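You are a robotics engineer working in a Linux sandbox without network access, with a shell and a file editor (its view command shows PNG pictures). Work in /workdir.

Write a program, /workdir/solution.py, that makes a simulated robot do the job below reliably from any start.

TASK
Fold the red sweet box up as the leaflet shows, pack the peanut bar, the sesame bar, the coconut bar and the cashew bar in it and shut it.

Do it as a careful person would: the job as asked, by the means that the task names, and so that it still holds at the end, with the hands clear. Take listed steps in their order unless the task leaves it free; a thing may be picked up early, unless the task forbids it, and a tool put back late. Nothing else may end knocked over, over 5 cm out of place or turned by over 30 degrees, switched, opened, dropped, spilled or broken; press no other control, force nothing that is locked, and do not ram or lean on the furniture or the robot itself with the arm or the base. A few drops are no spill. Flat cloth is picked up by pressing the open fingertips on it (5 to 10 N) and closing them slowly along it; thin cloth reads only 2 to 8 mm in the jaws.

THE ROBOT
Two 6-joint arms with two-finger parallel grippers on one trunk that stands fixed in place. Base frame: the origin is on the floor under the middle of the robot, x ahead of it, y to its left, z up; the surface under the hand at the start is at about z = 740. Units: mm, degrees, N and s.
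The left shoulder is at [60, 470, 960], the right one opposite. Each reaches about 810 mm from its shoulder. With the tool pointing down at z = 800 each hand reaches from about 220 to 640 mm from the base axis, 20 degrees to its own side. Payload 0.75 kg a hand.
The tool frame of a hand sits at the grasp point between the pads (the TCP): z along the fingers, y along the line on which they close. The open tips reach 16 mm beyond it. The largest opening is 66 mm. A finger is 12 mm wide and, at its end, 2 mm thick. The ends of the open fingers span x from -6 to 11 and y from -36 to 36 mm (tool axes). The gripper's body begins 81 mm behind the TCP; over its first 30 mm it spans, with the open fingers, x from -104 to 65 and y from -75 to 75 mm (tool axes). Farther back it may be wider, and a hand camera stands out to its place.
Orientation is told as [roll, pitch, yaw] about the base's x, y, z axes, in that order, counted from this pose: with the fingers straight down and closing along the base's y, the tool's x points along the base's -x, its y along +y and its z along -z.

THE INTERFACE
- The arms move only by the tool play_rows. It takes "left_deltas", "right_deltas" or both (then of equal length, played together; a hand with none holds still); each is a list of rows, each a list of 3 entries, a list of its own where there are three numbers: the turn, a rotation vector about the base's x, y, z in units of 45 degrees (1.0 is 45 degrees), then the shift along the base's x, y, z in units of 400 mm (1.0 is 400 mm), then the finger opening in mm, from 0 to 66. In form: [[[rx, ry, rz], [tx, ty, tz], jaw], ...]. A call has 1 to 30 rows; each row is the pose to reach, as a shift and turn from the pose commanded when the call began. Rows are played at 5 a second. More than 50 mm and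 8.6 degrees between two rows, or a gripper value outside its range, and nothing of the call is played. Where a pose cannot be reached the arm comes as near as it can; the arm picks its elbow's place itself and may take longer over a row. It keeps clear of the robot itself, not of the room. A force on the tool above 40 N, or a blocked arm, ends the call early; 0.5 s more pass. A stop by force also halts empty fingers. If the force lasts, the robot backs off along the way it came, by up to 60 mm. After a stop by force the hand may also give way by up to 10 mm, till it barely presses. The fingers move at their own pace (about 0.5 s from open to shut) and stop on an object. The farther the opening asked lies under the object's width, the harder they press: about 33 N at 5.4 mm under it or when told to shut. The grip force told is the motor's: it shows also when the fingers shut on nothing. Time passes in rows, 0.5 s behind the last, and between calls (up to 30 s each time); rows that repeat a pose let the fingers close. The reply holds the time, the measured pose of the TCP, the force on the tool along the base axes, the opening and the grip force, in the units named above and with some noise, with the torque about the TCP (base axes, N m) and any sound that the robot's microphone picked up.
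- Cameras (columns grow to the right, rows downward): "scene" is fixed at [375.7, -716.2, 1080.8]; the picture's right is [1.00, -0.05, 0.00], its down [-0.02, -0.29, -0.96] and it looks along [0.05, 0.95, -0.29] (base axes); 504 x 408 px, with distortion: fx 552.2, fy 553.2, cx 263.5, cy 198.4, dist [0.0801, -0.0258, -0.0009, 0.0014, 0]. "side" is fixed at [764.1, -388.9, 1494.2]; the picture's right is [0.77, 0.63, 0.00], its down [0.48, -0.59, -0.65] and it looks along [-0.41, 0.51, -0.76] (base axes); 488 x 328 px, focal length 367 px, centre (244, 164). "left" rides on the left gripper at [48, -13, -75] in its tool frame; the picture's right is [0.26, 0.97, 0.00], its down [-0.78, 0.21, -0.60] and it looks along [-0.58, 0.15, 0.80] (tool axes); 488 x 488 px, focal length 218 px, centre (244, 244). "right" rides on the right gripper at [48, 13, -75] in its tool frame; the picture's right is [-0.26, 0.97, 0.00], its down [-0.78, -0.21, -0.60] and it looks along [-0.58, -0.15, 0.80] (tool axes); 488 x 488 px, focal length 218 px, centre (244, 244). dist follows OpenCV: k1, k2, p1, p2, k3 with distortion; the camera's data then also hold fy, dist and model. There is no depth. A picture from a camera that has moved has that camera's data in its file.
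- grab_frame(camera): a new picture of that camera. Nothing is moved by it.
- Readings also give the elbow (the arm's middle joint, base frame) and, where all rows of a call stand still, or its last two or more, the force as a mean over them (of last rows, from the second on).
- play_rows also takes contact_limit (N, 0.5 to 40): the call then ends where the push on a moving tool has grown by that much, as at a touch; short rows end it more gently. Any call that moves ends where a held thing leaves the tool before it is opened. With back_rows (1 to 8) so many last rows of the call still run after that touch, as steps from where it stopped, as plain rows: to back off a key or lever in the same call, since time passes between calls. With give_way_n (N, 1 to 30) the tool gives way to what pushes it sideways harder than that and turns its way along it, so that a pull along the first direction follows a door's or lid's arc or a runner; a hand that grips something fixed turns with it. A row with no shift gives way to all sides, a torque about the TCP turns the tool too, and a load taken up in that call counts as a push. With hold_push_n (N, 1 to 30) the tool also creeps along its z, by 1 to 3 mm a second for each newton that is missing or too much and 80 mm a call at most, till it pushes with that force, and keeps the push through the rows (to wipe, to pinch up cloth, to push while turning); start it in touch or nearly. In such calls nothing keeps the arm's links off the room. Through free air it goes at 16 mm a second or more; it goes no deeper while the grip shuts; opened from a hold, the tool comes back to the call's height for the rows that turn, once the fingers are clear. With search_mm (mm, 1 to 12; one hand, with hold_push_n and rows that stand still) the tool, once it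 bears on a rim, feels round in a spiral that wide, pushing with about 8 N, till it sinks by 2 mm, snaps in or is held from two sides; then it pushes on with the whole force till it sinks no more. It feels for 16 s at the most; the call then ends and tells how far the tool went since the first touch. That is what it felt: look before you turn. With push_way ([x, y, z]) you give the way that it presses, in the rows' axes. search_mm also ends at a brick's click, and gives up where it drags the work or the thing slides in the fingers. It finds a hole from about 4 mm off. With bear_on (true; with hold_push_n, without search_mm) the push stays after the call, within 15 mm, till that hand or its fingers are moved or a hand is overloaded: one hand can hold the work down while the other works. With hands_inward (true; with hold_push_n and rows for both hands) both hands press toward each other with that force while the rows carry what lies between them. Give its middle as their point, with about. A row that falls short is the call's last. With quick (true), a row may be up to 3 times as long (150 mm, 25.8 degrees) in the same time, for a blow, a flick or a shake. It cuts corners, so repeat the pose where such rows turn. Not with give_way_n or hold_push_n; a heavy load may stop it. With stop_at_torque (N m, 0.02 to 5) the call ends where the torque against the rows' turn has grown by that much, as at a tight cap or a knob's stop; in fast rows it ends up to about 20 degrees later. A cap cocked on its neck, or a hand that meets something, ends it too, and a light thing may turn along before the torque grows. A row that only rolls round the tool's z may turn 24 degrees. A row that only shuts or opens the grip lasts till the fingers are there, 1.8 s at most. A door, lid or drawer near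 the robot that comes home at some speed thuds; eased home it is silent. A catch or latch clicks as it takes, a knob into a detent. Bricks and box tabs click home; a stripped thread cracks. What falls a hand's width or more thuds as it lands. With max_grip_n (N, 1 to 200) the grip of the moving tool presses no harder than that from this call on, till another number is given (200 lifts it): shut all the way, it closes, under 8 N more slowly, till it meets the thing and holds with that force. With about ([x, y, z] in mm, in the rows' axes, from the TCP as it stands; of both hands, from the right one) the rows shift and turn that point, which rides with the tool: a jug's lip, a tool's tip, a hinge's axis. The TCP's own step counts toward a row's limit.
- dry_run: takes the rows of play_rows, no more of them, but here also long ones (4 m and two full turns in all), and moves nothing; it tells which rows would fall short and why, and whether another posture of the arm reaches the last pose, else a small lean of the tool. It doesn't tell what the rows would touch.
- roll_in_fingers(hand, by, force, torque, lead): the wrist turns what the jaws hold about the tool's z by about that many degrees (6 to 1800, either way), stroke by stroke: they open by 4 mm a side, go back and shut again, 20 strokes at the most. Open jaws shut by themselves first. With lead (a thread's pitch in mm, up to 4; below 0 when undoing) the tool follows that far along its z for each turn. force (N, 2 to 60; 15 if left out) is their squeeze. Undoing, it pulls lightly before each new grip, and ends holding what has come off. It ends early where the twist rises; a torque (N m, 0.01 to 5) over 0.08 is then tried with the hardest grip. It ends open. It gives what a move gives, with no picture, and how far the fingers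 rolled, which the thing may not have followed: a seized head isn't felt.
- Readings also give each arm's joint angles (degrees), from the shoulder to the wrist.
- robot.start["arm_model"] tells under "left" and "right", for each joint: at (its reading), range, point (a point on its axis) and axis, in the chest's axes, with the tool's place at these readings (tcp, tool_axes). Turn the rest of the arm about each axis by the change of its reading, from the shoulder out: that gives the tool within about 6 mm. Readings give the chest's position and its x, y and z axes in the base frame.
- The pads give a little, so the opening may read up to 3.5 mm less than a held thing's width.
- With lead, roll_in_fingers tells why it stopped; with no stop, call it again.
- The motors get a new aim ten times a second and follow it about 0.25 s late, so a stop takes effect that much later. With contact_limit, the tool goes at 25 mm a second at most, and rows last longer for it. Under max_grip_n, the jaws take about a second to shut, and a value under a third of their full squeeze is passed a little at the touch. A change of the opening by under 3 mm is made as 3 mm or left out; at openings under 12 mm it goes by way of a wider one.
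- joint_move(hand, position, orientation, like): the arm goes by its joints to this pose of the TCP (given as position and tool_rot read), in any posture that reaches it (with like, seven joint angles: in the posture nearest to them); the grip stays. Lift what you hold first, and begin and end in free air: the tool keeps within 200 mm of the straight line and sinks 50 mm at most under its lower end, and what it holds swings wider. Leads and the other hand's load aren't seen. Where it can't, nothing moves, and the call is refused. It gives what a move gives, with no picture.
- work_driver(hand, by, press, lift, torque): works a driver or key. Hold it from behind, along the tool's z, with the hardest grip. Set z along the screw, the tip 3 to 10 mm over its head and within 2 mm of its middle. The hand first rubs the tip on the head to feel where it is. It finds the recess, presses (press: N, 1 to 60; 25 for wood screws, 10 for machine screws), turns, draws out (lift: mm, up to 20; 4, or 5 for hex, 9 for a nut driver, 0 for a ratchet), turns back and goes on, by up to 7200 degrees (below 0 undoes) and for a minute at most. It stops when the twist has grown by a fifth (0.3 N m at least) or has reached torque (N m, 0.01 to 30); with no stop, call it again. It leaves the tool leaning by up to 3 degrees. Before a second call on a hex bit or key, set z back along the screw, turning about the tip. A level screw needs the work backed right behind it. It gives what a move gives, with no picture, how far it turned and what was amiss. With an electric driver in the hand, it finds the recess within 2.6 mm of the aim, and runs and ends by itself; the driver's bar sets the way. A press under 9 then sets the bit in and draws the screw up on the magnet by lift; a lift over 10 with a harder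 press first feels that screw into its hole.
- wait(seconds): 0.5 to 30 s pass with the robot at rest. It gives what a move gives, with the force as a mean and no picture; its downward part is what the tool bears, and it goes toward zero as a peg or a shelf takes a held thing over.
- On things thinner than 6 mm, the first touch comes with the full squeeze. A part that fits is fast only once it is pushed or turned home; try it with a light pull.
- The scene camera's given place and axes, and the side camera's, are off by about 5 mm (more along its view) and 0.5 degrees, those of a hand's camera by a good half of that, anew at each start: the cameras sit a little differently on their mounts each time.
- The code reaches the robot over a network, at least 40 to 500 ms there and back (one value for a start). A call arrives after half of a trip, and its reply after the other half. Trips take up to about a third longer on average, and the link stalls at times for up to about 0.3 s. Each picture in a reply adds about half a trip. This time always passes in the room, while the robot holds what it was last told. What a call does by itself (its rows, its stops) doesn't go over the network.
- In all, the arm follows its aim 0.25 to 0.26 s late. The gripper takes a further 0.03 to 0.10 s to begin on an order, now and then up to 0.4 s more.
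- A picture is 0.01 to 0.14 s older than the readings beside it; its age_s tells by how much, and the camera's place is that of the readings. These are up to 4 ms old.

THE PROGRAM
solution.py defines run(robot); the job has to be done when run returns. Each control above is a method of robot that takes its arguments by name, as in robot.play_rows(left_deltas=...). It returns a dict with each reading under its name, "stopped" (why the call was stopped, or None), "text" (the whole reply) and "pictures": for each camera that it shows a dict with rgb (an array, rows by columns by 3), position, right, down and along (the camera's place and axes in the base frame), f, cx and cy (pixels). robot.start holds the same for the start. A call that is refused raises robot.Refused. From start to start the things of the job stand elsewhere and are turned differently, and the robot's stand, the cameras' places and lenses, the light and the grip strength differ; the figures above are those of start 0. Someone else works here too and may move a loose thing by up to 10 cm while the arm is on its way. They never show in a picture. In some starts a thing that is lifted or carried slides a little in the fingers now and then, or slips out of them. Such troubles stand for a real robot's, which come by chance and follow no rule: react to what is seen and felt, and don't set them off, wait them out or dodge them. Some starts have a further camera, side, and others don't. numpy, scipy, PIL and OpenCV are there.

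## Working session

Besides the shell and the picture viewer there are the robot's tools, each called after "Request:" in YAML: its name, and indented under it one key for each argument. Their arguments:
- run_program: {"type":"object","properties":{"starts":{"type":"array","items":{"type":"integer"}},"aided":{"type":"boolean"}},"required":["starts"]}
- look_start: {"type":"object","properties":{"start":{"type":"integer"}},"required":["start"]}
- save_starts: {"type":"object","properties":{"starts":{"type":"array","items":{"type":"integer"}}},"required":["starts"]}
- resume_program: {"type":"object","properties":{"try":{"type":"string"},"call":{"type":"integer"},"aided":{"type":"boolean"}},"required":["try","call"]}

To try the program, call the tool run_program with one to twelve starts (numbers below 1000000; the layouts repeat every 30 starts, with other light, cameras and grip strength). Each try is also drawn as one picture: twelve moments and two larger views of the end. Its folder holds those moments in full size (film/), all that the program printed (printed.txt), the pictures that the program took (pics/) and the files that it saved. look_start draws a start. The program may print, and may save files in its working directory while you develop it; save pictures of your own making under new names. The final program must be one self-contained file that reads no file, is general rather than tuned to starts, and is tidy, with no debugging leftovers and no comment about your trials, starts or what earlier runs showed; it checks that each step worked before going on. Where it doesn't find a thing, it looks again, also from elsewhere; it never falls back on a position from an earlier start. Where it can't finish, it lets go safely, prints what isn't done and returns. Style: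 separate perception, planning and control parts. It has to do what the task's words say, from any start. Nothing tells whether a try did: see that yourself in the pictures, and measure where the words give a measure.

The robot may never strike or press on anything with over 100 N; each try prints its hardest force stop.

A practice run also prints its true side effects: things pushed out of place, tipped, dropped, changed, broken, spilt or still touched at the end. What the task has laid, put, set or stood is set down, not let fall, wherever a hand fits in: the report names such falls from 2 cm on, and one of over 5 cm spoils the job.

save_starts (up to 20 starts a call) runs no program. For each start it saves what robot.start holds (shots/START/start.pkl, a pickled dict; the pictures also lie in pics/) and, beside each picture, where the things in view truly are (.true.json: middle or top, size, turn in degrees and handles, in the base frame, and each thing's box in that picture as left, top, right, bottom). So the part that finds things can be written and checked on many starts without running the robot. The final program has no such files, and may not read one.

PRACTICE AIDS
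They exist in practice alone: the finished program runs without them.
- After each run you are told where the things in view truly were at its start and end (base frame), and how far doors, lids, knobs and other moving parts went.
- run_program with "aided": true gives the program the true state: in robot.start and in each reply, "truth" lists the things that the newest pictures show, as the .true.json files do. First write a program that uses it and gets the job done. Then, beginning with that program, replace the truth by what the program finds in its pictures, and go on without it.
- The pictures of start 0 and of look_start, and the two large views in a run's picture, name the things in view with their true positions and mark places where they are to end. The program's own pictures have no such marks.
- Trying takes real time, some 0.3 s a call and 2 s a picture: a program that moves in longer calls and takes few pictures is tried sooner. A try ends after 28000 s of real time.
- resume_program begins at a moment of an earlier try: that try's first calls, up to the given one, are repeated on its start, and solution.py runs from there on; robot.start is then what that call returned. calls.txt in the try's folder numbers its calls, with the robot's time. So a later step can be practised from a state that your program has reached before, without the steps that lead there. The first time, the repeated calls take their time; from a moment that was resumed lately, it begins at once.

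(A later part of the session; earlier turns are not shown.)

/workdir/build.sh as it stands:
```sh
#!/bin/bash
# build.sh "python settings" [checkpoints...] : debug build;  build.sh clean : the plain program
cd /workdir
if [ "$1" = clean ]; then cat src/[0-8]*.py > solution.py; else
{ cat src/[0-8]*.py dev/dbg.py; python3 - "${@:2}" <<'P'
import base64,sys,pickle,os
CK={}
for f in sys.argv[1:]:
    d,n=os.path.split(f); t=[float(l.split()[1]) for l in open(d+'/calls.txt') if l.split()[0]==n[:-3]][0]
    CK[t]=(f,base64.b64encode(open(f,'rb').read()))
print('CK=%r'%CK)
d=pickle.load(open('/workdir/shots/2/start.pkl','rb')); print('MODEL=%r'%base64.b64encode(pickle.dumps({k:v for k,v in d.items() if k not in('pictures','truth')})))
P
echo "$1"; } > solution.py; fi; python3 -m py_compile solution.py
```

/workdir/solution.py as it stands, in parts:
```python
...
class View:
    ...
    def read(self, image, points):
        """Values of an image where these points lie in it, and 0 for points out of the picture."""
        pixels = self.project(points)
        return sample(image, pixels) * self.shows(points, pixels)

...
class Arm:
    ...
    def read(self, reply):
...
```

```bash
cd /workdir; cp -r src dev/src_v11; ./build.sh clean; wc solution.py; awk 'length>120' solution.py | wc -l; python3 -c "import ast;ast.parse(open('solution.py').read())"; grep -n "D\.\|open(\|truth\|pickle" solution.py | head; cp solution.py dev/solution_071.py; diff dev/solution_069.py solution.py | head -220
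```

```text
  2559  15961 127352 solution.py
0
179,180c179,184
<         """A crease's angle; "curl" is that from the front wall to the inner wall, 180 when it is doubled."""
<         return self["top"] + self["inner"] if name == "curl" else self.state[5 + INDEX[name]]
---
>         """A crease's angle, the front wall's "curl" (180 when doubled), or the lid's "slope" (90 when level)."""
>         if name == "curl":
>             return self["top"] + self["inner"]
>         if name == "slope":
>             return self["back"] + self["lid"] - 90
>         return self.state[5 + INDEX[name]]
262a267
> BAR_LIMIT = 89.0  # how far from the box's middle a bar may reach without lying under a wing of the lid
1476,1477c1481,1482
< def free_slot(taken, over_the_lid):
<     """How far to the left the next bar goes, clear of the places that are taken.
---
> def free_slot(taken, at_the_front):
>     """How far to the left the next bar goes; at_the_front tells where this bar and the later ones lie.
1479c1484,1485
<     A hand that has to reach over the lid gets the places nearer to the robot.
---
>     The fingers push a neighbour aside, so the row is filled from one end, and begins further in than it ends.
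>     Its far end is kept for a hand that does not have to reach over the lid.
1484,1485c1490,1495
<     usual = max((62, 21, -21, -62)[::-1 if over_the_lid else 1], key=lambda v: gap(v, 25))
<     return max(range(-64, 65), key=lambda v: gap(v, 41) - 0.02 * abs(v - usual))
---
>     from_afar = taken[0] > 0 if taken else at_the_front[0]
>     row = [v if from_afar else -v for v in (60, 19, -22, -63)]
>     if at_the_front[0] and not any(at_the_front[1:]):
>         row.sort(reverse=True)
>     usual = max(row, key=lambda v: gap(v, 25))
>     return max(range(-64, 65), key=lambda v: gap(v, 39) - 0.02 * abs(v - usual))
1576,1580c1586,1599
< def choose_slide(world, bar, room):
<     """A hand, its pose with the fingertips on a bar, and a short shift to where the bar is easy to take; or None."""
<     outline = bar.outline()
<     top, upper = vec(*bar.p[:2], outline[:, 2].max()), outline[outline[:, 2] > bar.p[2] + 8]
<     top[0] = max(top[0], STAND_FRONT + 18)
---
> def choose_touch(world, bar, shift, room):
>     """A hand and its pose with the fingertips on a bar, from where it can draw the bar by this shift; or None."""
>     top = vec(max(bar.p[0], STAND_FRONT + 18), bar.p[1], bar.outline()[:, 2].max())
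>     toward = np.arctan2(shift[1], shift[0]) / DEG
>     touches = [Pose(top, leaning(tilt, toward, yaw)) for tilt in (30, 12, 45) for yaw in (0, 90, -90, 180)]
>     options = [(min(comfort(world, hand, touch.shifted(way), room, 3) for way in (0, shift)), hand, touch)
>                for touch in touches if room.clearance(touch.outline()) > 2 for hand in HANDS]
>     spare, hand, touch = max(options, key=lambda option: option[0], default=(-np.inf, None, None))
>     return (hand, touch) if spare > -np.inf else None
> 
> 
> def freeing_shifts(world, bar, room):
>     """Shifts, the shortest first, that take a bar by a free way to where it is easy to grip."""
>     upper = bar.outline()[bar.outline()[:, 2] > bar.p[2] + 8]
1586,1597c1605,1609
<             if finger_room(moved, room) < 12 or any(room.clearance(upper + k / 4 * shift) < needed for k in range(5)):
<                 continue
<             if max(comfort(world, hand, Grasp(hand, 52, yaw).taking(moved), room, 12)
<                    for hand in HANDS for yaw in (0, 180)) < 0:
<                 continue
<             touches = [Pose(top, leaning(tilt, toward, yaw)) for tilt in (30, 12, 45) for yaw in (0, 90, -90, 180)]
<             options = [(min(comfort(world, hand, touch.shifted(way), room, 3) for way in (0, shift)), hand, touch)
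<                        for touch in touches if room.clearance(touch.outline()) > 2 for hand in HANDS]
<             spare, hand, touch = max(options, key=lambda option: option[0], default=(-np.inf, None, None))
<             if spare > -np.inf:
<                 return hand, touch, shift
<     return None
---
>             if (finger_room(moved, room) >= 12
>                     and all(room.clearance(upper + k / 4 * shift) >= needed for k in range(5))
>                     and any(comfort(world, hand, Grasp(hand, 52, yaw).taking(moved), room, 12) >= 0
>                             for hand in HANDS for yaw in (0, 180))):
>                 yield shift
2194c2206
<         """Bend the flap in with the left fingertip as the lid comes down; tells whether it is behind the wall."""
---
>         """Bend the flap in with the left fingertip while the lid comes down, till it is behind the front wall."""
2203,2204c2215
<         first = box["back"] + box["lid"] - 90, box["flap"]
<         self.approach("left", guide(*first).shifted(-6 * box.axes[INDEX["flap"]][:, 2]), back=35)
---
>         self.approach("left", guide(box["slope"], box["flap"]).shifted(-6 * box.axes[INDEX["flap"]][:, 2]), back=35)
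2208c2219
<             if flap > first[1] + 10:
---
>             if flap > box["flap"] + 10:
2214c2225
<                     return False
---
>                     raise Trouble("the flap is caught on the front wall")
2219,2220d2229
<         self.look(("lid",))
<         return more > 1 or flap_tucked(self.box, rig.view("left"))
2222,2225c2231,2236
<     def press_lid(self, force, more):
<         """Press the lid down with both hands; tells whether it went home."""
<         box = self.box
<         top, forces = Pose(box.at(-42, 0, 76), box.R @ leaning(40, 180, 90)), {"left": np.zeros(3), "right": force}
---
>     def press_lid(self, more, force=(0, 0, 0)):
>         """Press the lid home, with the right hand too if that holds it, and take the hands off."""
>         rig, box = self.rig, self.box
>         hands = HANDS if "right" in rig.holds else HANDS[:1]
>         top = Pose(box.at(-42, 0, 76), box.R @ leaning(40, 180, 90))
>         forces = {"left": np.zeros(3), "right": vec(*force)}
2227c2238,2241
<         for height, slope, back in ((63, 81, 86), (54, 84, 87), (48, 86, 89), (44.5 - more, 88, 90)):
---
>         for stages in (((63, 81, 86),), ((54, 84, 87), (48, 86, 89), (44.5 - more, 88, 90))):
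>             for height, slope, back in stages:
>                 poses = top.but(at=box.at(-42, 0, height)), self.lid_grip(box, slope, back)
>                 forces = self.drive_hands(dict(zip(hands, poses)), [box.R[:, 0], UP], forces, most=10)
2229,2231c2243
<                 return False
<             poses = {"left": top.but(at=box.at(-42, 0, height)), "right": self.lid_grip(box, slope, back)}
<             forces = self.drive_hands(poses, [box.R[:, 0], UP], forces, most=10)
---
>                 raise Trouble("the lid does not go down")
2233c2245,2249
<         return True
---
>         self.suppose({"back": 89, "lid": 92, "flap": 88})
>         if "right" in hands:
>             self.leave("right", jaw=min(66, rig.goal("right").jaw + 6), back=25)
>             rig.move({"right": rig.goal("right").shifted(80 * box.R[:, 0] + 50 * UP)})
>         self.leave("left", back=70)
2244,2245c2260,2261
<         """Lower the lid, tuck the flap in and press the lid home; if the flap is not in, let the lid rise again."""
<         force, shut = self.lower_lid(), False
---
>         """Lower the lid, tuck the flap in and press the lid home; if that fails, let the lid rise again."""
>         force = self.lower_lid()
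2248,2256c2264,2271
<             shut = self.tuck_flap(force, more) and self.press_lid(force, more)
<         finally:
<             if not shut:
<                 self.reopen_lid()
<         if shut:
<             self.suppose({"back": 89, "lid": 92, "flap": 88})
<             self.leave("right", jaw=min(66, self.rig.goal("right").jaw + 6), back=25)
<             self.rig.move({"right": self.rig.goal("right").shifted(80 * self.box.R[:, 0] + 50 * UP)})
<             self.leave("left", back=70)
---
>             self.tuck_flap(force, more)
>             self.look(("lid",))
>             if more < 2 and not flap_tucked(self.box, self.rig.view("left")):
>                 raise Trouble("the flap is not behind the front wall")
>             self.press_lid(more, force)
>         except SETBACKS:
>             self.reopen_lid()
>             raise
2334,2335c2349,2350
<     def slide(self, name):
<         """Draw a bar that cannot be gripped where it lies to a better place, with the fingertips lightly on its top."""
---
>     def slide(self, name, by=None):
>         """Draw a bar along with the fingertips lightly on its top: by a shift, or else to where it can be gripped."""
2338,2339c2353,2358
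<         plan = choose_slide(self.world, bar, Room(self.box, np.vstack([room.cloud.data, clutter])))
<         if not plan:
---
>         room = Room(self.box, np.vstack([room.cloud.data, clutter]))
>         for shift in freeing_shifts(self.world, bar, room) if by is None else [by]:
>             plan = choose_touch(self.world, bar, shift, room)
>             if plan:
>                 break
>         else:
2341c2360
<         hand, touch, shift = plan
---
>         hand, touch = plan
2481c2500,2501
<             v = free_slot(packed.values(), over_the_lid=bar.p[1] < self.box.p[1])
---
>             waiting = [skills.bars[n] for n in HUES if n in skills.bars and n not in packed]
>             v = free_slot(list(packed.values()), [other.p[1] > self.box.p[1] for other in waiting])
2494a2515,2524
>     def clear_sides(self):
>         """Draw in the bars that lie so near a side that the lid's wing would come down on them."""
>         skills = self.skills
>         for name in list(HUES) * 2:
>             across = self.box.local(skills.bars[name].outline())[:, 1]
>             beyond = np.abs(across).max() - BAR_LIMIT
>             if name in skills.seen and beyond > 0:
>                 self.attempt(skills.slide, name, -np.sign(across.mean()) * (beyond + 9) * self.box.R[:, 1])
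>                 self.insist(skills.look, ("back", "lid"))
> 
2496c2526,2538
<         self.achieve({"back": 80, "lid": 80}, self.skills.shut_lid, watch=("flap",), slack=0)
---
>         """Shut the lid, until it is both felt to go home and seen to stay there."""
>         skills = self.skills
>         for more in (0, 1, 1, 2, 2):
>             ajar = self.box["slope"] > 74
>             if not ajar:
>                 self.make_ready()
>                 self.clear_sides()
>             home = self.attempt(skills.press_lid if ajar else skills.shut_lid, more)
>             for thorough in (False, True):
>                 self.insist(skills.look, ("back", "lid", "flap"), thorough)
>                 if home and self.box["slope"] > 79:
>                     return
>         raise Trouble("the lid does not stay shut")
```

Request:
run_program:
  starts: [119,120,121,123,124,125,126,127,128,129,132,144]

```text
start 119: the program ran to its end; ended at 1369 s after 694 calls; force stops 0; side effects: none; picture: runs/071_start119/film.png
truly, at the start (base frame, mm): red sweet box middle [348.0, 6.0, 741.0], turned -97.0 degrees; peanut bar middle [595.0, 330.0, 748.0], turned -68.0 degrees; red sweet box inside top [349.0, 6.0, 743.0], turned -97.0 degrees; sesame bar middle [360.0, 319.0, 748.0], turned -43.0 degrees; coconut bar middle [364.0, -196.0, 748.0], turned 11.0 degrees; cashew bar middle [492.0, -260.0, 748.0], turned 110.0 degrees; red sweet box right side middle [332.0, -115.0, 741.0], turned to 0.0 degrees (shut 90.0, open 0.0); red sweet box right back ear middle [414.0, -126.0, 741.0], turned to 0.0 degrees (shut 90.0, open 0.0); red sweet box right front ear middle [248.0, -104.0, 741.0], turned to 0.0 degrees (shut 90.0, open 0.0);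 red sweet box back wall middle [430.0, -5.0, 741.0], turned to -0.0 degrees (shut 90.0, open 0.0); red sweet box front wall middle [265.0, 17.0, 741.0], turned to -0.0 degrees (shut 90.0, open 0.0); red sweet box right lid wing middle [496.0, -126.0, 741.0], turned to 0.0 degrees (shut 90.0, open 0.0); red sweet box wall top middle [241.0, 20.0, 741.0], turned to -0.0 degrees (shut 90.0, open 0.0); red sweet box inner wall middle [218.0, 23.0, 741.0], turned to -0.0 degrees (shut 90.0, open 0.0); red sweet box left front ear middle [279.0, 138.0, 741.0], turned to -0.0 degrees (shut 90.0, open 0.0); red sweet box left side middle [363.0, 127.0, 741.0], turned to 0.0 degrees (shut 90.0, open 0.0)
truly, at the end (base frame, mm): red sweet box middle [340.0, -6.0, 741.0], turned -7.0 degrees; peanut bar middle [277.0, 5.0, 751.0], turned -96.0 degrees; red sweet box inside top [340.0, -4.0, 743.0], turned -7.0 degrees; sesame bar middle [318.0, 1.0, 751.0], turned -99.0 degrees; coconut bar middle [356.0, -9.0, 751.0], turned 79.0 degrees; cashew bar middle [402.0, -12.0, 751.0], turned 83.0 degrees; red sweet box wall top middle [333.0, -65.0, 783.0], turned to 88.4 degrees (shut 90.0, open 0.0); red sweet box front wall middle [332.0, -68.0, 762.0], turned to 89.2 degrees (shut 90.0, open 0.0); red sweet box back wall middle [347.0, 57.0, 762.0], turned to 87.0 degrees (shut 90.0, open 0.0); red sweet box inner wall middle [333.0, -61.0, 763.0], turned to 90.6 degrees (shut 90.0, open 0.0); red sweet box lid flap middle [334.0, -57.0, 763.0], turned to 85.0 degrees (shut 90.0, open 0.0); red sweet box right front ear middle [408.0, -74.0, 762.0], turned to 89.5 degrees (shut 90.0, open 0.0); red sweet box left back ear middle [269.0, 63.0, 762.0], turned to 89.3 degrees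 (shut 90.0, open 0.0); red sweet box left front ear middle [257.0, -56.0, 762.0], turned to 89.5 degrees (shut 90.0, open 0.0); red sweet box right back ear middle [425.0, 44.0, 762.0], turned to 89.3 degrees (shut 90.0, open 0.0); red sweet box lid middle [341.0, 1.0, 781.0], turned to 94.4 degrees (shut 90.0, open 0.0)
truly, parts that move: red sweet box right side turns from 90 (shut) to 0 (open) degrees: 0 at the start, 0 to 150 on the way, 89.4 at the end; red sweet box right back ear turns from 90 (shut) to 0 (open) degrees: 0 at the start, -43.1 to 135 on the way, 89.3 at the end; red sweet box right front ear turns from 90 (shut) to 0 (open) degrees: 0 at the start, -43.2 to 135.8 on the way, 89.5 at the end; red sweet box back wall turns from 90 (shut) to 0 (open) degrees: -0 at the start, -0.2 to 90.7 on the way, 87 at the end; red sweet box front wall turns from 90 (shut) to 0 (open) degrees: -0 at the start, -0.1 to 90.7 on the way, 89.2 at the end; red sweet box right lid wing turns from 90 (shut) to 0 (open) degrees: 0 at the start, -0.1 to 169.4 on the way, 97.3 at the end; red sweet box wall top turns from 90 (shut) to 0 (open) degrees: -0 at the start, -0 to 93.6 on the way, 88.4 at the end; red sweet box inner wall turns from 90 (shut) to 0 (open) degrees: -0 at the start, -0 to 130.3 on the way, 90.6 at the end
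The box is folded, packed and shut.

start 120: the program ran to its end; ended at 1366 s after 717 calls; force stops 0; side effects: none; picture: runs/071_start120/film.png
truly, at the start (base frame, mm): red sweet box middle [389.0, 110.0, 742.0], turned -70.0 degrees; peanut bar middle [467.0, 295.0, 750.0], turned -4.0 degrees; red sweet box inside top [391.0, 110.0, 743.0], turned -70.0 degrees; sesame bar middle [582.0, 400.0, 748.0], turned -69.0 degrees; coconut bar middle [348.0, -155.0, 748.0], turned 168.0 degrees; cashew bar middle [483.0, -179.0, 748.0], turned -119.0 degrees; red sweet box right front ear middle [352.0, -34.0, 741.0], turned to 0.0 degrees (shut 90.0, open 0.0); red sweet box left side middle [347.0, 224.0, 742.0], turned to -0.0 degrees (shut 90.0, open 0.0); red sweet box left back ear middle [424.0, 252.0, 742.0], turned to 0.0 degrees (shut 90.0, open 0.0); red sweet box right side middle [432.0, -5.0, 741.0], turned to 0.0 degrees (shut 90.0, open 0.0); red sweet box left front ear middle [267.0, 194.0, 742.0], turned to -0.0 degrees (shut 90.0, open 0.0); red sweet box wall top middle [289.0, 72.0, 742.0], turned to 0.0 degrees (shut 90.0, open 0.0); red sweet box inner wall middle [267.0, 64.0, 742.0], turned to 0.0 degrees (shut 90.0, open 0.0); red sweet box front wall middle [311.0, 81.0, 742.0], turned to -0.0 degrees (shut 90.0, open 0.0); red sweet box back wall middle [467.0, 138.0, 742.0], turned to 0.0 degrees (shut 90.0, open 0.0); red sweet box left lid wing middle [504.0, 272.0, 741.0], turned to -0.0 degrees (shut 90.0, open 0.0)
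truly, at the end (base frame, mm): red sweet box middle [336.0, 0.0, 741.0], turned -7.0 degrees; peanut bar middle [272.0, 10.0, 751.0], turned -98.0 degrees; red sweet box inside top [336.0, 2.0, 743.0], turned -7.0 degrees; sesame bar middle [308.0, 9.0, 751.0], turned -100.0 degrees; coconut bar middle [352.0, -1.0, 751.0], turned 79.0 degrees; cashew bar middle [399.0, -5.0, 751.0], turned -98.0 degrees; red sweet box wall top middle [328.0, -59.0, 783.0], turned to 89.2 degrees (shut 90.0, open 0.0); red sweet box back wall middle [344.0, 63.0, 762.0], turned to 87.2 degrees (shut 90.0, open 0.0); red sweet box front wall middle [328.0, -62.0, 762.0], turned to 89.2 degrees (shut 90.0, open 0.0); red sweet box left back ear middle [266.0, 69.0, 762.0], turned to 89.3 degrees (shut 90.0, open 0.0); red sweet box inner wall middle [329.0, -55.0, 763.0], turned to 89.8 degrees (shut 90.0, open 0.0); red sweet box right front ear middle [404.0, -69.0, 762.0], turned to 89.5 degrees (shut 90.0, open 0.0); red sweet box lid flap middle [330.0, -51.0, 763.0], turned to 85.1 degrees (shut 90.0, open 0.0); red sweet box left front ear middle [253.0, -49.0, 762.0], turned to 89.5 degrees (shut 90.0, open 0.0); red sweet box right back ear middle [421.0, 49.0, 762.0], turned to 89.3 degrees (shut 90.0, open 0.0); red sweet box lid middle [337.0, 7.0, 781.0], turned to 94.3 degrees (shut 90.0, open 0.0)
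truly, parts that move: red sweet box right front ear turns from 90 (shut) to 0 (open) degrees: 0 at the start, -37.6 to 136.1 on the way, 89.5 at the end; red sweet box left side turns from 90 (shut) to 0 (open) degrees: -0 at the start, -0 to 149.7 on the way, 89.3 at the end; red sweet box left back ear turns from 90 (shut) to 0 (open) degrees: 0 at the start, -41.6 to 136.3 on the way, 89.3 at the end; red sweet box right side turns from 90 (shut) to 0 (open) degrees: 0 at the start, 0 to 148.7 on the way, 89.3 at the end; red sweet box left front ear turns from 90 (shut) to 0 (open) degrees: -0 at the start, -41.6 to 136 on the way, 89.5 at the end; red sweet box wall top turns from 90 (shut) to 0 (open) degrees: 0 at the start, 0 to 93.7 on the way, 89.2 at the end; red sweet box inner wall turns from 90 (shut) to 0 (open) degrees: 0 at the start, 0 to 127.6 on the way, 89.8 at the end; red sweet box front wall turns from 90 (shut) to 0 (open) degrees: -0 at the start, -0.1 to 91 on the way, 89.2 at the end
The box is folded, packed and shut.

start 121: the program ran to its end; ended at 1373 s after 647 calls; force stops 0; side effects: none; picture: runs/071_start121/film.png
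truly, at the start (base frame, mm): red sweet box middle [365.0, 93.0, 741.0], turned -101.0 degrees; peanut bar middle [340.0, 356.0, 748.0], turned 173.0 degrees; red sweet box inside top [367.0, 93.0, 743.0], turned -101.0 degrees; sesame bar middle [462.0, 325.0, 748.0], turned -95.0 degrees; coconut bar middle [343.0, -159.0, 748.0], turned -91.0 degrees; cashew bar middle [431.0, -179.0, 748.0], turned -107.0 degrees; red sweet box left side middle [389.0, 213.0, 741.0], turned to 0.0 degrees (shut 90.0, open 0.0); red sweet box left front ear middle [306.0, 229.0, 741.0], turned to -0.0 degrees (shut 90.0, open 0.0); red sweet box right front ear middle [259.0, -10.0, 741.0], turned to -0.0 degrees (shut 90.0, open 0.0); red sweet box left back ear middle [470.0, 197.0, 741.0], turned to 0.0 degrees (shut 90.0, open 0.0); red sweet box right side middle [342.0, -27.0, 741.0], turned to 0.0 degrees (shut 90.0, open 0.0); red sweet box right back ear middle [423.0, -42.0, 741.0], turned to 0.0 degrees (shut 90.0, open 0.0); red sweet box front wall middle [284.0, 109.0, 741.0], turned to -0.0 degrees (shut 90.0, open 0.0); red sweet box wall top middle [260.0, 114.0, 741.0], turned to -0.0 degrees (shut 90.0, open 0.0); red sweet box inner wall middle [237.0, 118.0, 741.0], turned to 0.0 degrees (shut 90.0, open 0.0); red sweet box left lid wing middle [548.0, 171.0, 741.0], turned to 0.0 degrees (shut 90.0, open 0.0)
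truly, at the end (base frame, mm): red sweet box middle [337.0, -1.0, 741.0], turned -7.0 degrees; peanut bar middle [274.0, 10.0, 751.0], turned 85.0 degrees; red sweet box inside top [337.0, 0.0, 743.0], turned -7.0 degrees; sesame bar middle [313.0, 6.0, 751.0], turned -100.0 degrees; coconut bar middle [353.0, -1.0, 751.0], turned -101.0 degrees; cashew bar middle [399.0, -8.0, 751.0], turned -96.0 degrees; red sweet box wall top middle [330.0, -61.0, 783.0], turned to 88.6 degrees (shut 90.0, open 0.0); red sweet box front wall middle [329.0, -64.0, 762.0], turned to 89.2 degrees (shut 90.0, open 0.0); red sweet box back wall middle [344.0, 62.0, 762.0], turned to 87.0 degrees (shut 90.0, open 0.0); red sweet box inner wall middle [330.0, -57.0, 763.0], turned to 90.4 degrees (shut 90.0, open 0.0); red sweet box lid flap middle [331.0, -52.0, 765.0], turned to 85.8 degrees (shut 90.0, open 0.0); red sweet box left back ear middle [266.0, 67.0, 762.0], turned to 89.3 degrees (shut 90.0, open 0.0); red sweet box right front ear middle [406.0, -69.0, 762.0], turned to 89.5 degrees (shut 90.0, open 0.0); red sweet box left front ear middle [255.0, -52.0, 762.0], turned to 89.5 degrees (shut 90.0, open 0.0); red sweet box right back ear middle [421.0, 49.0, 762.0], turned to 89.3 degrees (shut 90.0, open 0.0); red sweet box lid middle [337.0, 6.0, 782.0], turned to 93.6 degrees (shut 90.0, open 0.0)
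truly, parts that move: red sweet box left side turns from 90 (shut) to 0 (open) degrees: 0 at the start, 0 to 145.6 on the way, 90 at the end; red sweet box left front ear turns from 90 (shut) to 0 (open) degrees: -0 at the start, -26.8 to 136 on the way, 89.5 at the end; red sweet box right front ear turns from 90 (shut) to 0 (open) degrees: -0 at the start, -24.6 to 135.7 on the way, 89.5 at the end; red sweet box left back ear turns from 90 (shut) to 0 (open) degrees: 0 at the start, -26.8 to 134.7 on the way, 89.3 at the end; red sweet box right side turns from 90 (shut) to 0 (open) degrees: 0 at the start, 0 to 144.8 on the way, 89.1 at the end; red sweet box right back ear turns from 90 (shut) to 0 (open) degrees: 0 at the start, -24.5 to 135.3 on the way, 89.3 at the end; red sweet box front wall turns from 90 (shut) to 0 (open) degrees: -0 at the start, -0.1 to 90.7 on the way, 89.2 at the end; red sweet box wall top turns from 90 (shut) to 0 (open) degrees: -0 at the start, -0 to 93.8 on the way, 88.6 at the end
The box is folded, packed and shut.

start 123: the program ran to its end; ended at 1753 s after 735 calls; force stops 0; side effects: none; picture: runs/071_start123/film.png
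truly, at the start (base frame, mm): red sweet box middle [359.0, 85.0, 741.0], turned -92.0 degrees; peanut bar middle [429.0, 305.0, 748.0], turned -80.0 degrees; red sweet box inside top [361.0, 85.0, 743.0], turned -92.0 degrees; sesame bar middle [528.0, 328.0, 748.0], turned 161.0 degrees; coconut bar middle [351.0, -112.0, 748.0], turned 160.0 degrees; cashew bar middle [455.0, -186.0, 748.0], turned 124.0 degrees; red sweet box left side middle [364.0, 207.0, 741.0], turned to 0.0 degrees (shut 90.0, open 0.0); red sweet box left front ear middle [279.0, 210.0, 741.0], turned to -0.0 degrees (shut 90.0, open 0.0); red sweet box left back ear middle [447.0, 203.0, 741.0], turned to 0.0 degrees (shut 90.0, open 0.0); red sweet box right front ear middle [269.0, -33.0, 741.0], turned to -0.0 degrees (shut 90.0, open 0.0); red sweet box right side middle [354.0, -37.0, 741.0], turned to 0.0 degrees (shut 90.0, open 0.0); red sweet box front wall middle [276.0, 88.0, 741.0], turned to -0.0 degrees (shut 90.0, open 0.0); red sweet box wall top middle [252.0, 89.0, 741.0], turned to -0.0 degrees (shut 90.0, open 0.0); red sweet box back wall middle [442.0, 81.0, 741.0], turned to -0.0 degrees (shut 90.0, open 0.0); red sweet box inner wall middle [229.0, 90.0, 741.0], turned to 0.0 degrees (shut 90.0, open 0.0); red sweet box left lid wing middle [527.0, 190.0, 741.0], turned to 0.0 degrees (shut 90.0, open 0.0)
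truly, at the end (base frame, mm): red sweet box middle [339.0, 1.0, 741.0], turned -6.0 degrees; peanut bar middle [270.0, 12.0, 751.0], turned 84.0 degrees; red sweet box inside top [339.0, 3.0, 743.0], turned -6.0 degrees; sesame bar middle [316.0, 9.0, 751.0], turned 81.0 degrees; coconut bar middle [353.0, -2.0, 751.0], turned 79.0 degrees; cashew bar middle [401.0, -4.0, 751.0], turned 83.0 degrees; red sweet box wall top middle [332.0, -58.0, 783.0], turned to 89.6 degrees (shut 90.0, open 0.0); red sweet box front wall middle [332.0, -61.0, 762.0], turned to 89.3 degrees (shut 90.0, open 0.0); red sweet box back wall middle [345.0, 64.0, 762.0], turned to 87.0 degrees (shut 90.0, open 0.0); red sweet box inner wall middle [333.0, -54.0, 762.0], turned to 89.4 degrees (shut 90.0, open 0.0); red sweet box lid flap middle [333.0, -50.0, 765.0], turned to 85.9 degrees (shut 90.0, open 0.0); red sweet box left back ear middle [267.0, 69.0, 762.0], turned to 89.3 degrees (shut 90.0, open 0.0); red sweet box right front ear middle [408.0, -66.0, 762.0], turned to 89.5 degrees (shut 90.0, open 0.0); red sweet box left front ear middle [257.0, -50.0, 762.0], turned to 89.5 degrees (shut 90.0, open 0.0); red sweet box lid middle [339.0, 8.0, 782.0], turned to 93.5 degrees (shut 90.0, open 0.0); red sweet box left lid wing middle [244.0, 16.0, 767.0], turned to 94.3 degrees (shut 90.0, open 0.0)
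truly, parts that move: red sweet box left side turns from 90 (shut) to 0 (open) degrees: 0 at the start, 0 to 150.1 on the way, 90.2 at the end; red sweet box left front ear turns from 90 (shut) to 0 (open) degrees: -0 at the start, -43.1 to 136.6 on the way, 89.5 at the end; red sweet box left back ear turns from 90 (shut) to 0 (open) degrees: 0 at the start, -43.1 to 136.7 on the way, 89.3 at the end; red sweet box right front ear turns from 90 (shut) to 0 (open) degrees: -0 at the start, -34.1 to 135.5 on the way, 89.5 at the end; red sweet box right side turns from 90 (shut) to 0 (open) degrees: 0 at the start, 0 to 147.9 on the way, 89.3 at the end; red sweet box front wall turns from 90 (shut) to 0 (open) degrees: -0 at the start, -0.1 to 90.8 on the way, 89.3 at the end; red sweet box wall top turns from 90 (shut) to 0 (open) degrees: -0 at the start, -0 to 94.1 on the way, 89.6 at the end; red sweet box back wall turns from 90 (shut) to 0 (open) degrees: -0 at the start, -0.2 to 90.7 on the way, 87 at the end
Trouble in park: the coconut bar slipped from the fingers
The box is folded, packed and shut.

start 124: the program ran to its end; ended at 1417 s after 747 calls; force stops 0; side effects: none; picture: runs/071_start124/film.png
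truly, at the start (base frame, mm): red sweet box middle [355.0, 31.0, 742.0], turned -52.0 degrees; peanut bar middle [275.0, 224.0, 748.0], turned -10.0 degrees; red sweet box inside top [357.0, 32.0, 743.0], turned -52.0 degrees; sesame bar middle [330.0, 362.0, 748.0], turned -143.0 degrees; coconut bar middle [242.0, -190.0, 748.0], turned 16.0 degrees; cashew bar middle [519.0, -247.0, 748.0], turned -169.0 degrees; red sweet box left back ear middle [344.0, 178.0, 742.0], turned to 0.0 degrees (shut 90.0, open 0.0); red sweet box inner wall middle [253.0, -50.0, 742.0], turned to 0.0 degrees (shut 90.0, open 0.0); red sweet box wall top middle [271.0, -36.0, 742.0], turned to 0.0 degrees (shut 90.0, open 0.0); red sweet box left side middle [279.0, 127.0, 742.0], turned to -0.0 degrees (shut 90.0, open 0.0); red sweet box front wall middle [290.0, -21.0, 742.0], turned to -0.0 degrees (shut 90.0, open 0.0); red sweet box right front ear middle [365.0, -117.0, 742.0], turned to -0.0 degrees (shut 90.0, open 0.0); red sweet box left lid wing middle [414.0, 220.0, 742.0], turned to 0.0 degrees (shut 90.0, open 0.0); red sweet box back wall middle [421.0, 83.0, 742.0], turned to -0.0 degrees (shut 90.0, open 0.0); red sweet box left front ear middle [213.0, 74.0, 742.0], turned to -0.0 degrees (shut 90.0, open 0.0); red sweet box right side middle [431.0, -65.0, 742.0], turned to -0.0 degrees (shut 90.0, open 0.0)
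truly, at the end (base frame, mm): red sweet box middle [338.0, 0.0, 741.0], turned -9.0 degrees; peanut bar middle [277.0, 8.0, 751.0], turned 81.0 degrees; red sweet box inside top [339.0, 1.0, 743.0], turned -9.0 degrees; sesame bar middle [315.0, 6.0, 751.0], turned -104.0 degrees; coconut bar middle [352.0, 0.0, 751.0], turned -103.0 degrees; cashew bar middle [401.0, -5.0, 751.0], turned -100.0 degrees; red sweet box wall top middle [329.0, -59.0, 783.0], turned to 88.4 degrees (shut 90.0, open 0.0); red sweet box back wall middle [348.0, 63.0, 762.0], turned to 87.1 degrees (shut 90.0, open 0.0); red sweet box front wall middle [329.0, -62.0, 762.0], turned to 89.2 degrees (shut 90.0, open 0.0); red sweet box left back ear middle [270.0, 71.0, 762.0], turned to 89.3 degrees (shut 90.0, open 0.0); red sweet box inner wall middle [330.0, -55.0, 763.0], turned to 90.6 degrees (shut 90.0, open 0.0); red sweet box lid flap middle [330.0, -51.0, 763.0], turned to 84.7 degrees (shut 90.0, open 0.0); red sweet box left front ear middle [254.0, -47.0, 762.0], turned to 89.5 degrees (shut 90.0, open 0.0); red sweet box lid middle [339.0, 7.0, 781.0], turned to 94.7 degrees (shut 90.0, open 0.0); red sweet box left lid wing middle [245.0, 19.0, 766.0], turned to 96.7 degrees (shut 90.0, open 0.0); red sweet box left side middle [238.0, 15.0, 762.0], turned to 89.4 degrees (shut 90.0, open 0.0)
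truly, parts that move: red sweet box left back ear turns from 90 (shut) to 0 (open) degrees: 0 at the start, -27.9 to 136.7 on the way, 89.3 at the end; red sweet box inner wall turns from 90 (shut) to 0 (open) degrees: 0 at the start, 0 to 135.2 on the way, 90.6 at the end; red sweet box wall top turns from 90 (shut) to 0 (open) degrees: 0 at the start, 0 to 93.8 on the way, 88.4 at the end; red sweet box left side turns from 90 (shut) to 0 (open) degrees: -0 at the start, -0 to 146.4 on the way, 89.4 at the end; red sweet box front wall turns from 90 (shut) to 0 (open) degrees: -0 at the start, -0.1 to 90.7 on the way, 89.2 at the end; red sweet box right front ear turns from 90 (shut) to 0 (open) degrees: -0 at the start, -28.4 to 136.6 on the way, 89.5 at the end; red sweet box left lid wing turns from 90 (shut) to 0 (open) degrees: 0 at the start, -0.1 to 166.2 on the way, 96.7 at the end; red sweet box back wall turns from 90 (shut) to 0 (open) degrees: -0 at the start, -0.3 to 90.7 on the way, 87.1 at the end
The box is folded, packed and shut.

start 125: the program ran to its end; ended at 1325 s after 691 calls; force stops 0; side effects: none; picture: runs/071_start125/film.png
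truly, at the start (base frame, mm): red sweet box middle [342.0, 26.0, 741.0], turned -118.0 degrees; peanut bar middle [287.0, 240.0, 748.0], turned -145.0 degrees; red sweet box inside top [343.0, 25.0, 743.0], turned -118.0 degrees; sesame bar middle [533.0, 224.0, 748.0], turned 130.0 degrees; coconut bar middle [378.0, -285.0, 748.0], turned -30.0 degrees; cashew bar middle [479.0, -199.0, 748.0], turned -173.0 degrees; red sweet box left side middle [400.0, 133.0, 741.0], turned to 0.0 degrees (shut 90.0, open 0.0); red sweet box left front ear middle [325.0, 174.0, 741.0], turned to -0.0 degrees (shut 90.0, open 0.0); red sweet box left back ear middle [472.0, 94.0, 741.0], turned to 0.0 degrees (shut 90.0, open 0.0); red sweet box front wall middle [269.0, 66.0, 741.0], turned to -0.0 degrees (shut 90.0, open 0.0); red sweet box wall top middle [248.0, 77.0, 741.0], turned to -0.0 degrees (shut 90.0, open 0.0); red sweet box back wall middle [415.0, -14.0, 741.0], turned to -0.0 degrees (shut 90.0, open 0.0); red sweet box inner wall middle [227.0, 88.0, 741.0], turned to 0.0 degrees (shut 90.0, open 0.0); red sweet box right back ear middle [356.0, -121.0, 741.0], turned to 0.0 degrees (shut 90.0, open 0.0); red sweet box left lid wing middle [539.0, 47.0, 741.0], turned to 0.0 degrees (shut 90.0, open 0.0); red sweet box right side middle [284.0, -82.0, 741.0], turned to 0.0 degrees (shut 90.0, open 0.0)
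truly, at the end (base frame, mm): red sweet box middle [342.0, 5.0, 741.0], turned -7.0 degrees; peanut bar middle [274.0, 14.0, 751.0], turned -94.0 degrees; red sweet box inside top [342.0, 7.0, 743.0], turned -7.0 degrees; coconut bar middle [355.0, 11.0, 751.0], turned -105.0 degrees; cashew bar middle [404.0, -2.0, 751.0], turned -97.0 degrees; red sweet box wall top middle [335.0, -54.0, 783.0], turned to 89.2 degrees (shut 90.0, open 0.0); red sweet box front wall middle [334.0, -57.0, 762.0], turned to 89.3 degrees (shut 90.0, open 0.0); red sweet box back wall middle [350.0, 68.0, 762.0], turned to 87.0 degrees (shut 90.0, open 0.0); red sweet box inner wall middle [335.0, -50.0, 763.0], turned to 89.8 degrees (shut 90.0, open 0.0); red sweet box lid flap middle [336.0, -46.0, 763.0], turned to 84.8 degrees (shut 90.0, open 0.0); red sweet box right front ear middle [410.0, -63.0, 762.0], turned to 89.5 degrees (shut 90.0, open 0.0); red sweet box left front ear middle [260.0, -44.0, 762.0], turned to 89.5 degrees (shut 90.0, open 0.0); red sweet box right back ear middle [428.0, 54.0, 762.0], turned to 89.3 degrees (shut 90.0, open 0.0); red sweet box lid middle [343.0, 12.0, 781.0], turned to 94.6 degrees (shut 90.0, open 0.0); white dumpling middle [328.0, 414.0, 759.0], turned 52.0 degrees; yellow dumpling middle [386.0, 412.0, 759.0], turned 123.0 degrees
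truly, parts that move: red sweet box left side turns from 90 (shut) to 0 (open) degrees: 0 at the start, 0 to 149.1 on the way, 90.8 at the end; red sweet box left front ear turns from 90 (shut) to 0 (open) degrees: -0 at the start, -39.2 to 136.3 on the way, 89.5 at the end; red sweet box left back ear turns from 90 (shut) to 0 (open) degrees: 0 at the start, -39.2 to 136.9 on the way, 89.4 at the end; red sweet box front wall turns from 90 (shut) to 0 (open) degrees: -0 at the start, -0.1 to 90.7 on the way, 89.3 at the end; red sweet box wall top turns from 90 (shut) to 0 (open) degrees: -0 at the start, -0 to 94.9 on the way, 89.2 at the end; red sweet box back wall turns from 90 (shut) to 0 (open) degrees: -0 at the start, -0.2 to 90.7 on the way, 87 at the end; red sweet box inner wall turns from 90 (shut) to 0 (open) degrees: 0 at the start, 0 to 128.9 on the way, 89.8 at the end; red sweet box right back ear turns from 90 (shut) to 0 (open) degrees: 0 at the start, -38.1 to 135.7 on the way, 89.3 at the end
The box is folded, packed and shut.

start 126: the program ran to its end; ended at 1536 s after 706 calls; force stops 0; side effects: none; picture: runs/071_start126/film.png
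truly, at the start (base frame, mm): red sweet box middle [346.0, 89.0, 742.0], turned -117.0 degrees; peanut bar middle [360.0, 399.0, 748.0], turned 79.0 degrees; red sweet box inside top [348.0, 88.0, 743.0], turned -117.0 degrees; sesame bar middle [236.0, 364.0, 748.0], turned 91.0 degrees; coconut bar middle [307.0, -166.0, 748.0], turned 126.0 degrees; cashew bar middle [420.0, -109.0, 751.0], turned 132.0 degrees; red sweet box left front ear middle [327.0, 236.0, 741.0], turned to 0.0 degrees (shut 90.0, open 0.0); red sweet box left side middle [403.0, 197.0, 741.0], turned to 0.0 degrees (shut 90.0, open 0.0); red sweet box left back ear middle [476.0, 159.0, 741.0], turned to 0.0 degrees (shut 90.0, open 0.0); red sweet box front wall middle [272.0, 127.0, 742.0], turned to 0.0 degrees (shut 90.0, open 0.0); red sweet box wall top middle [251.0, 138.0, 742.0], turned to 0.0 degrees (shut 90.0, open 0.0); red sweet box inner wall middle [230.0, 149.0, 742.0], turned to 0.0 degrees (shut 90.0, open 0.0); yellow dumpling middle [386.0, 562.0, 759.0], turned 123.0 degrees; white dumpling middle [328.0, 564.0, 759.0], turned 52.0 degrees; red sweet box right side middle [290.0, -20.0, 742.0], turned to -0.0 degrees (shut 90.0, open 0.0); yellow dumpling middle [443.0, 563.0, 759.0], turned 42.0 degrees
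truly, at the end (base frame, mm): red sweet box middle [339.0, 3.0, 741.0], turned -7.0 degrees; peanut bar middle [270.0, 12.0, 751.0], turned 87.0 degrees; red sweet box inside top [339.0, 5.0, 743.0], turned -7.0 degrees; sesame bar middle [315.0, 7.0, 751.0], turned 83.0 degrees; cashew bar middle [401.0, -5.0, 751.0], turned 83.0 degrees; red sweet box wall top middle [332.0, -56.0, 783.0], turned to 88.0 degrees (shut 90.0, open 0.0); red sweet box back wall middle [346.0, 66.0, 762.0], turned to 87.0 degrees (shut 90.0, open 0.0); red sweet box front wall middle [332.0, -59.0, 762.0], turned to 89.3 degrees (shut 90.0, open 0.0); red sweet box inner wall middle [332.0, -52.0, 763.0], turned to 91.0 degrees (shut 90.0, open 0.0); red sweet box left back ear middle [268.0, 71.0, 762.0], turned to 89.3 degrees (shut 90.0, open 0.0); red sweet box lid flap middle [333.0, -48.0, 764.0], turned to 85.3 degrees (shut 90.0, open 0.0); red sweet box right front ear middle [408.0, -65.0, 762.0], turned to 89.5 degrees (shut 90.0, open 0.0); red sweet box left front ear middle [257.0, -47.0, 762.0], turned to 89.5 degrees (shut 90.0, open 0.0); red sweet box right back ear middle [423.0, 53.0, 762.0], turned to 89.3 degrees (shut 90.0, open 0.0); red sweet box lid middle [340.0, 10.0, 781.0], turned to 94.2 degrees (shut 90.0, open 0.0); red sweet box left lid wing middle [244.0, 19.0, 766.0], turned to 95.2 degrees (shut 90.0, open 0.0)
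truly, parts that move: red sweet box left front ear turns from 90 (shut) to 0 (open) degrees: 0 at the start, -36.2 to 135.6 on the way, 89.5 at the end; red sweet box left side turns from 90 (shut) to 0 (open) degrees: 0 at the start, 0 to 148.4 on the way, 90.4 at the end; red sweet box left back ear turns from 90 (shut) to 0 (open) degrees: 0 at the start, -36.2 to 136.1 on the way, 89.3 at the end; red sweet box front wall turns from 90 (shut) to 0 (open) degrees: 0 at the start, -0.1 to 90.7 on the way, 89.3 at the end; red sweet box wall top turns from 90 (shut) to 0 (open) degrees: 0 at the start, 0 to 94.6 on the way, 88 at the end; red sweet box inner wall turns from 90 (shut) to 0 (open) degrees: 0 at the start, 0 to 128.3 on the way, 91 at the end; red sweet box right side turns from 90 (shut) to 0 (open) degrees: -0 at the start, -0 to 146.2 on the way, 89.2 at the end; red sweet box right back ear turns from 90 (shut) to 0 (open) degrees: 0 at the start, -27.9 to 135.7 on the way, 89.3 at the end
The box is folded, packed and shut.

start 127: the program ran to its end; ended at 1407 s after 718 calls; force stops 0; side effects: none; picture: runs/071_start127/film.png
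truly, at the start (base frame, mm): red sweet box middle [363.0, 121.0, 742.0], turned -109.0 degrees; peanut bar middle [457.0, 369.0, 748.0], turned 82.0 degrees; red sweet box inside top [364.0, 121.0, 743.0], turned -109.0 degrees; sesame bar middle [279.0, 307.0, 748.0], turned -139.0 degrees; coconut bar middle [277.0, -192.0, 748.0], turned -19.0 degrees; cashew bar middle [454.0, -88.0, 748.0], turned -159.0 degrees; red sweet box right side middle [324.0, 5.0, 742.0], turned to -0.0 degrees (shut 90.0, open 0.0); red sweet box right front ear middle [243.0, 33.0, 742.0], turned to -0.0 degrees (shut 90.0, open 0.0); red sweet box right back ear middle [402.0, -20.0, 742.0], turned to 0.0 degrees (shut 90.0, open 0.0); red sweet box front wall middle [284.0, 148.0, 742.0], turned to -0.1 degrees (shut 90.0, open 0.0); red sweet box left front ear middle [321.0, 264.0, 742.0], turned to -0.0 degrees (shut 90.0, open 0.0); red sweet box wall top middle [261.0, 155.0, 742.0], turned to 0.0 degrees (shut 90.0, open 0.0); red sweet box left side middle [401.0, 237.0, 742.0], turned to -0.0 degrees (shut 90.0, open 0.0); red sweet box inner wall middle [239.0, 163.0, 742.0], turned to 0.0 degrees (shut 90.0, open 0.0); red sweet box back wall middle [442.0, 95.0, 742.0], turned to -0.0 degrees (shut 90.0, open 0.0); red sweet box right lid wing middle [482.0, -37.0, 742.0], turned to 0.0 degrees (shut 90.0, open 0.0)
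truly, at the end (base frame, mm): red sweet box middle [342.0, 7.0, 741.0], turned -7.0 degrees; peanut bar middle [274.0, 15.0, 751.0], turned 89.0 degrees; red sweet box inside top [342.0, 9.0, 743.0], turned -7.0 degrees; sesame bar middle [317.0, 16.0, 751.0], turned -102.0 degrees; coconut bar middle [356.0, 8.0, 751.0], turned -103.0 degrees; cashew bar middle [404.0, 1.0, 751.0], turned -97.0 degrees; red sweet box wall top middle [335.0, -52.0, 783.0], turned to 88.6 degrees (shut 90.0, open 0.0); red sweet box front wall middle [334.0, -55.0, 762.0], turned to 89.2 degrees (shut 90.0, open 0.0); red sweet box back wall middle [350.0, 70.0, 762.0], turned to 87.0 degrees (shut 90.0, open 0.0); red sweet box inner wall middle [335.0, -48.0, 763.0], turned to 90.4 degrees (shut 90.0, open 0.0); red sweet box lid flap middle [336.0, -44.0, 764.0], turned to 85.1 degrees (shut 90.0, open 0.0); red sweet box left back ear middle [271.0, 76.0, 762.0], turned to 89.3 degrees (shut 90.0, open 0.0); red sweet box left front ear middle [259.0, -42.0, 762.0], turned to 89.5 degrees (shut 90.0, open 0.0); red sweet box right back ear middle [427.0, 57.0, 762.0], turned to 89.3 degrees (shut 90.0, open 0.0); red sweet box lid middle [343.0, 14.0, 781.0], turned to 94.3 degrees (shut 90.0, open 0.0); red sweet box left lid wing middle [247.0, 24.0, 766.0], turned to 94.9 degrees (shut 90.0, open 0.0)
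truly, parts that move: red sweet box right side turns from 90 (shut) to 0 (open) degrees: -0 at the start, -0 to 143.5 on the way, 89.2 at the end; red sweet box right front ear turns from 90 (shut) to 0 (open) degrees: -0 at the start, -21.1 to 136 on the way, 89.5 at the end; red sweet box right back ear turns from 90 (shut) to 0 (open) degrees: 0 at the start, -21.1 to 135.8 on the way, 89.3 at the end; red sweet box front wall turns from 90 (shut) to 0 (open) degrees: -0.1 at the start, -0.1 to 90.7 on the way, 89.2 at the end; red sweet box left front ear turns from 90 (shut) to 0 (open) degrees: -0 at the start, -27.9 to 136 on the way, 89.5 at the end; red sweet box wall top turns from 90 (shut) to 0 (open) degrees: 0 at the start, 0 to 93.9 on the way, 88.6 at the end; red sweet box left side turns from 90 (shut) to 0 (open) degrees: -0 at the start, -0 to 146.4 on the way, 89.2 at the end; red sweet box inner wall turns from 90 (shut) to 0 (open) degrees: 0 at the start, 0 to 128.6 on the way, 90.4 at the end
The box is folded, packed and shut.

start 128: the program ran to its end; ended at 1763 s after 761 calls; force stops 0; side effects: none; picture: runs/071_start128/film.png
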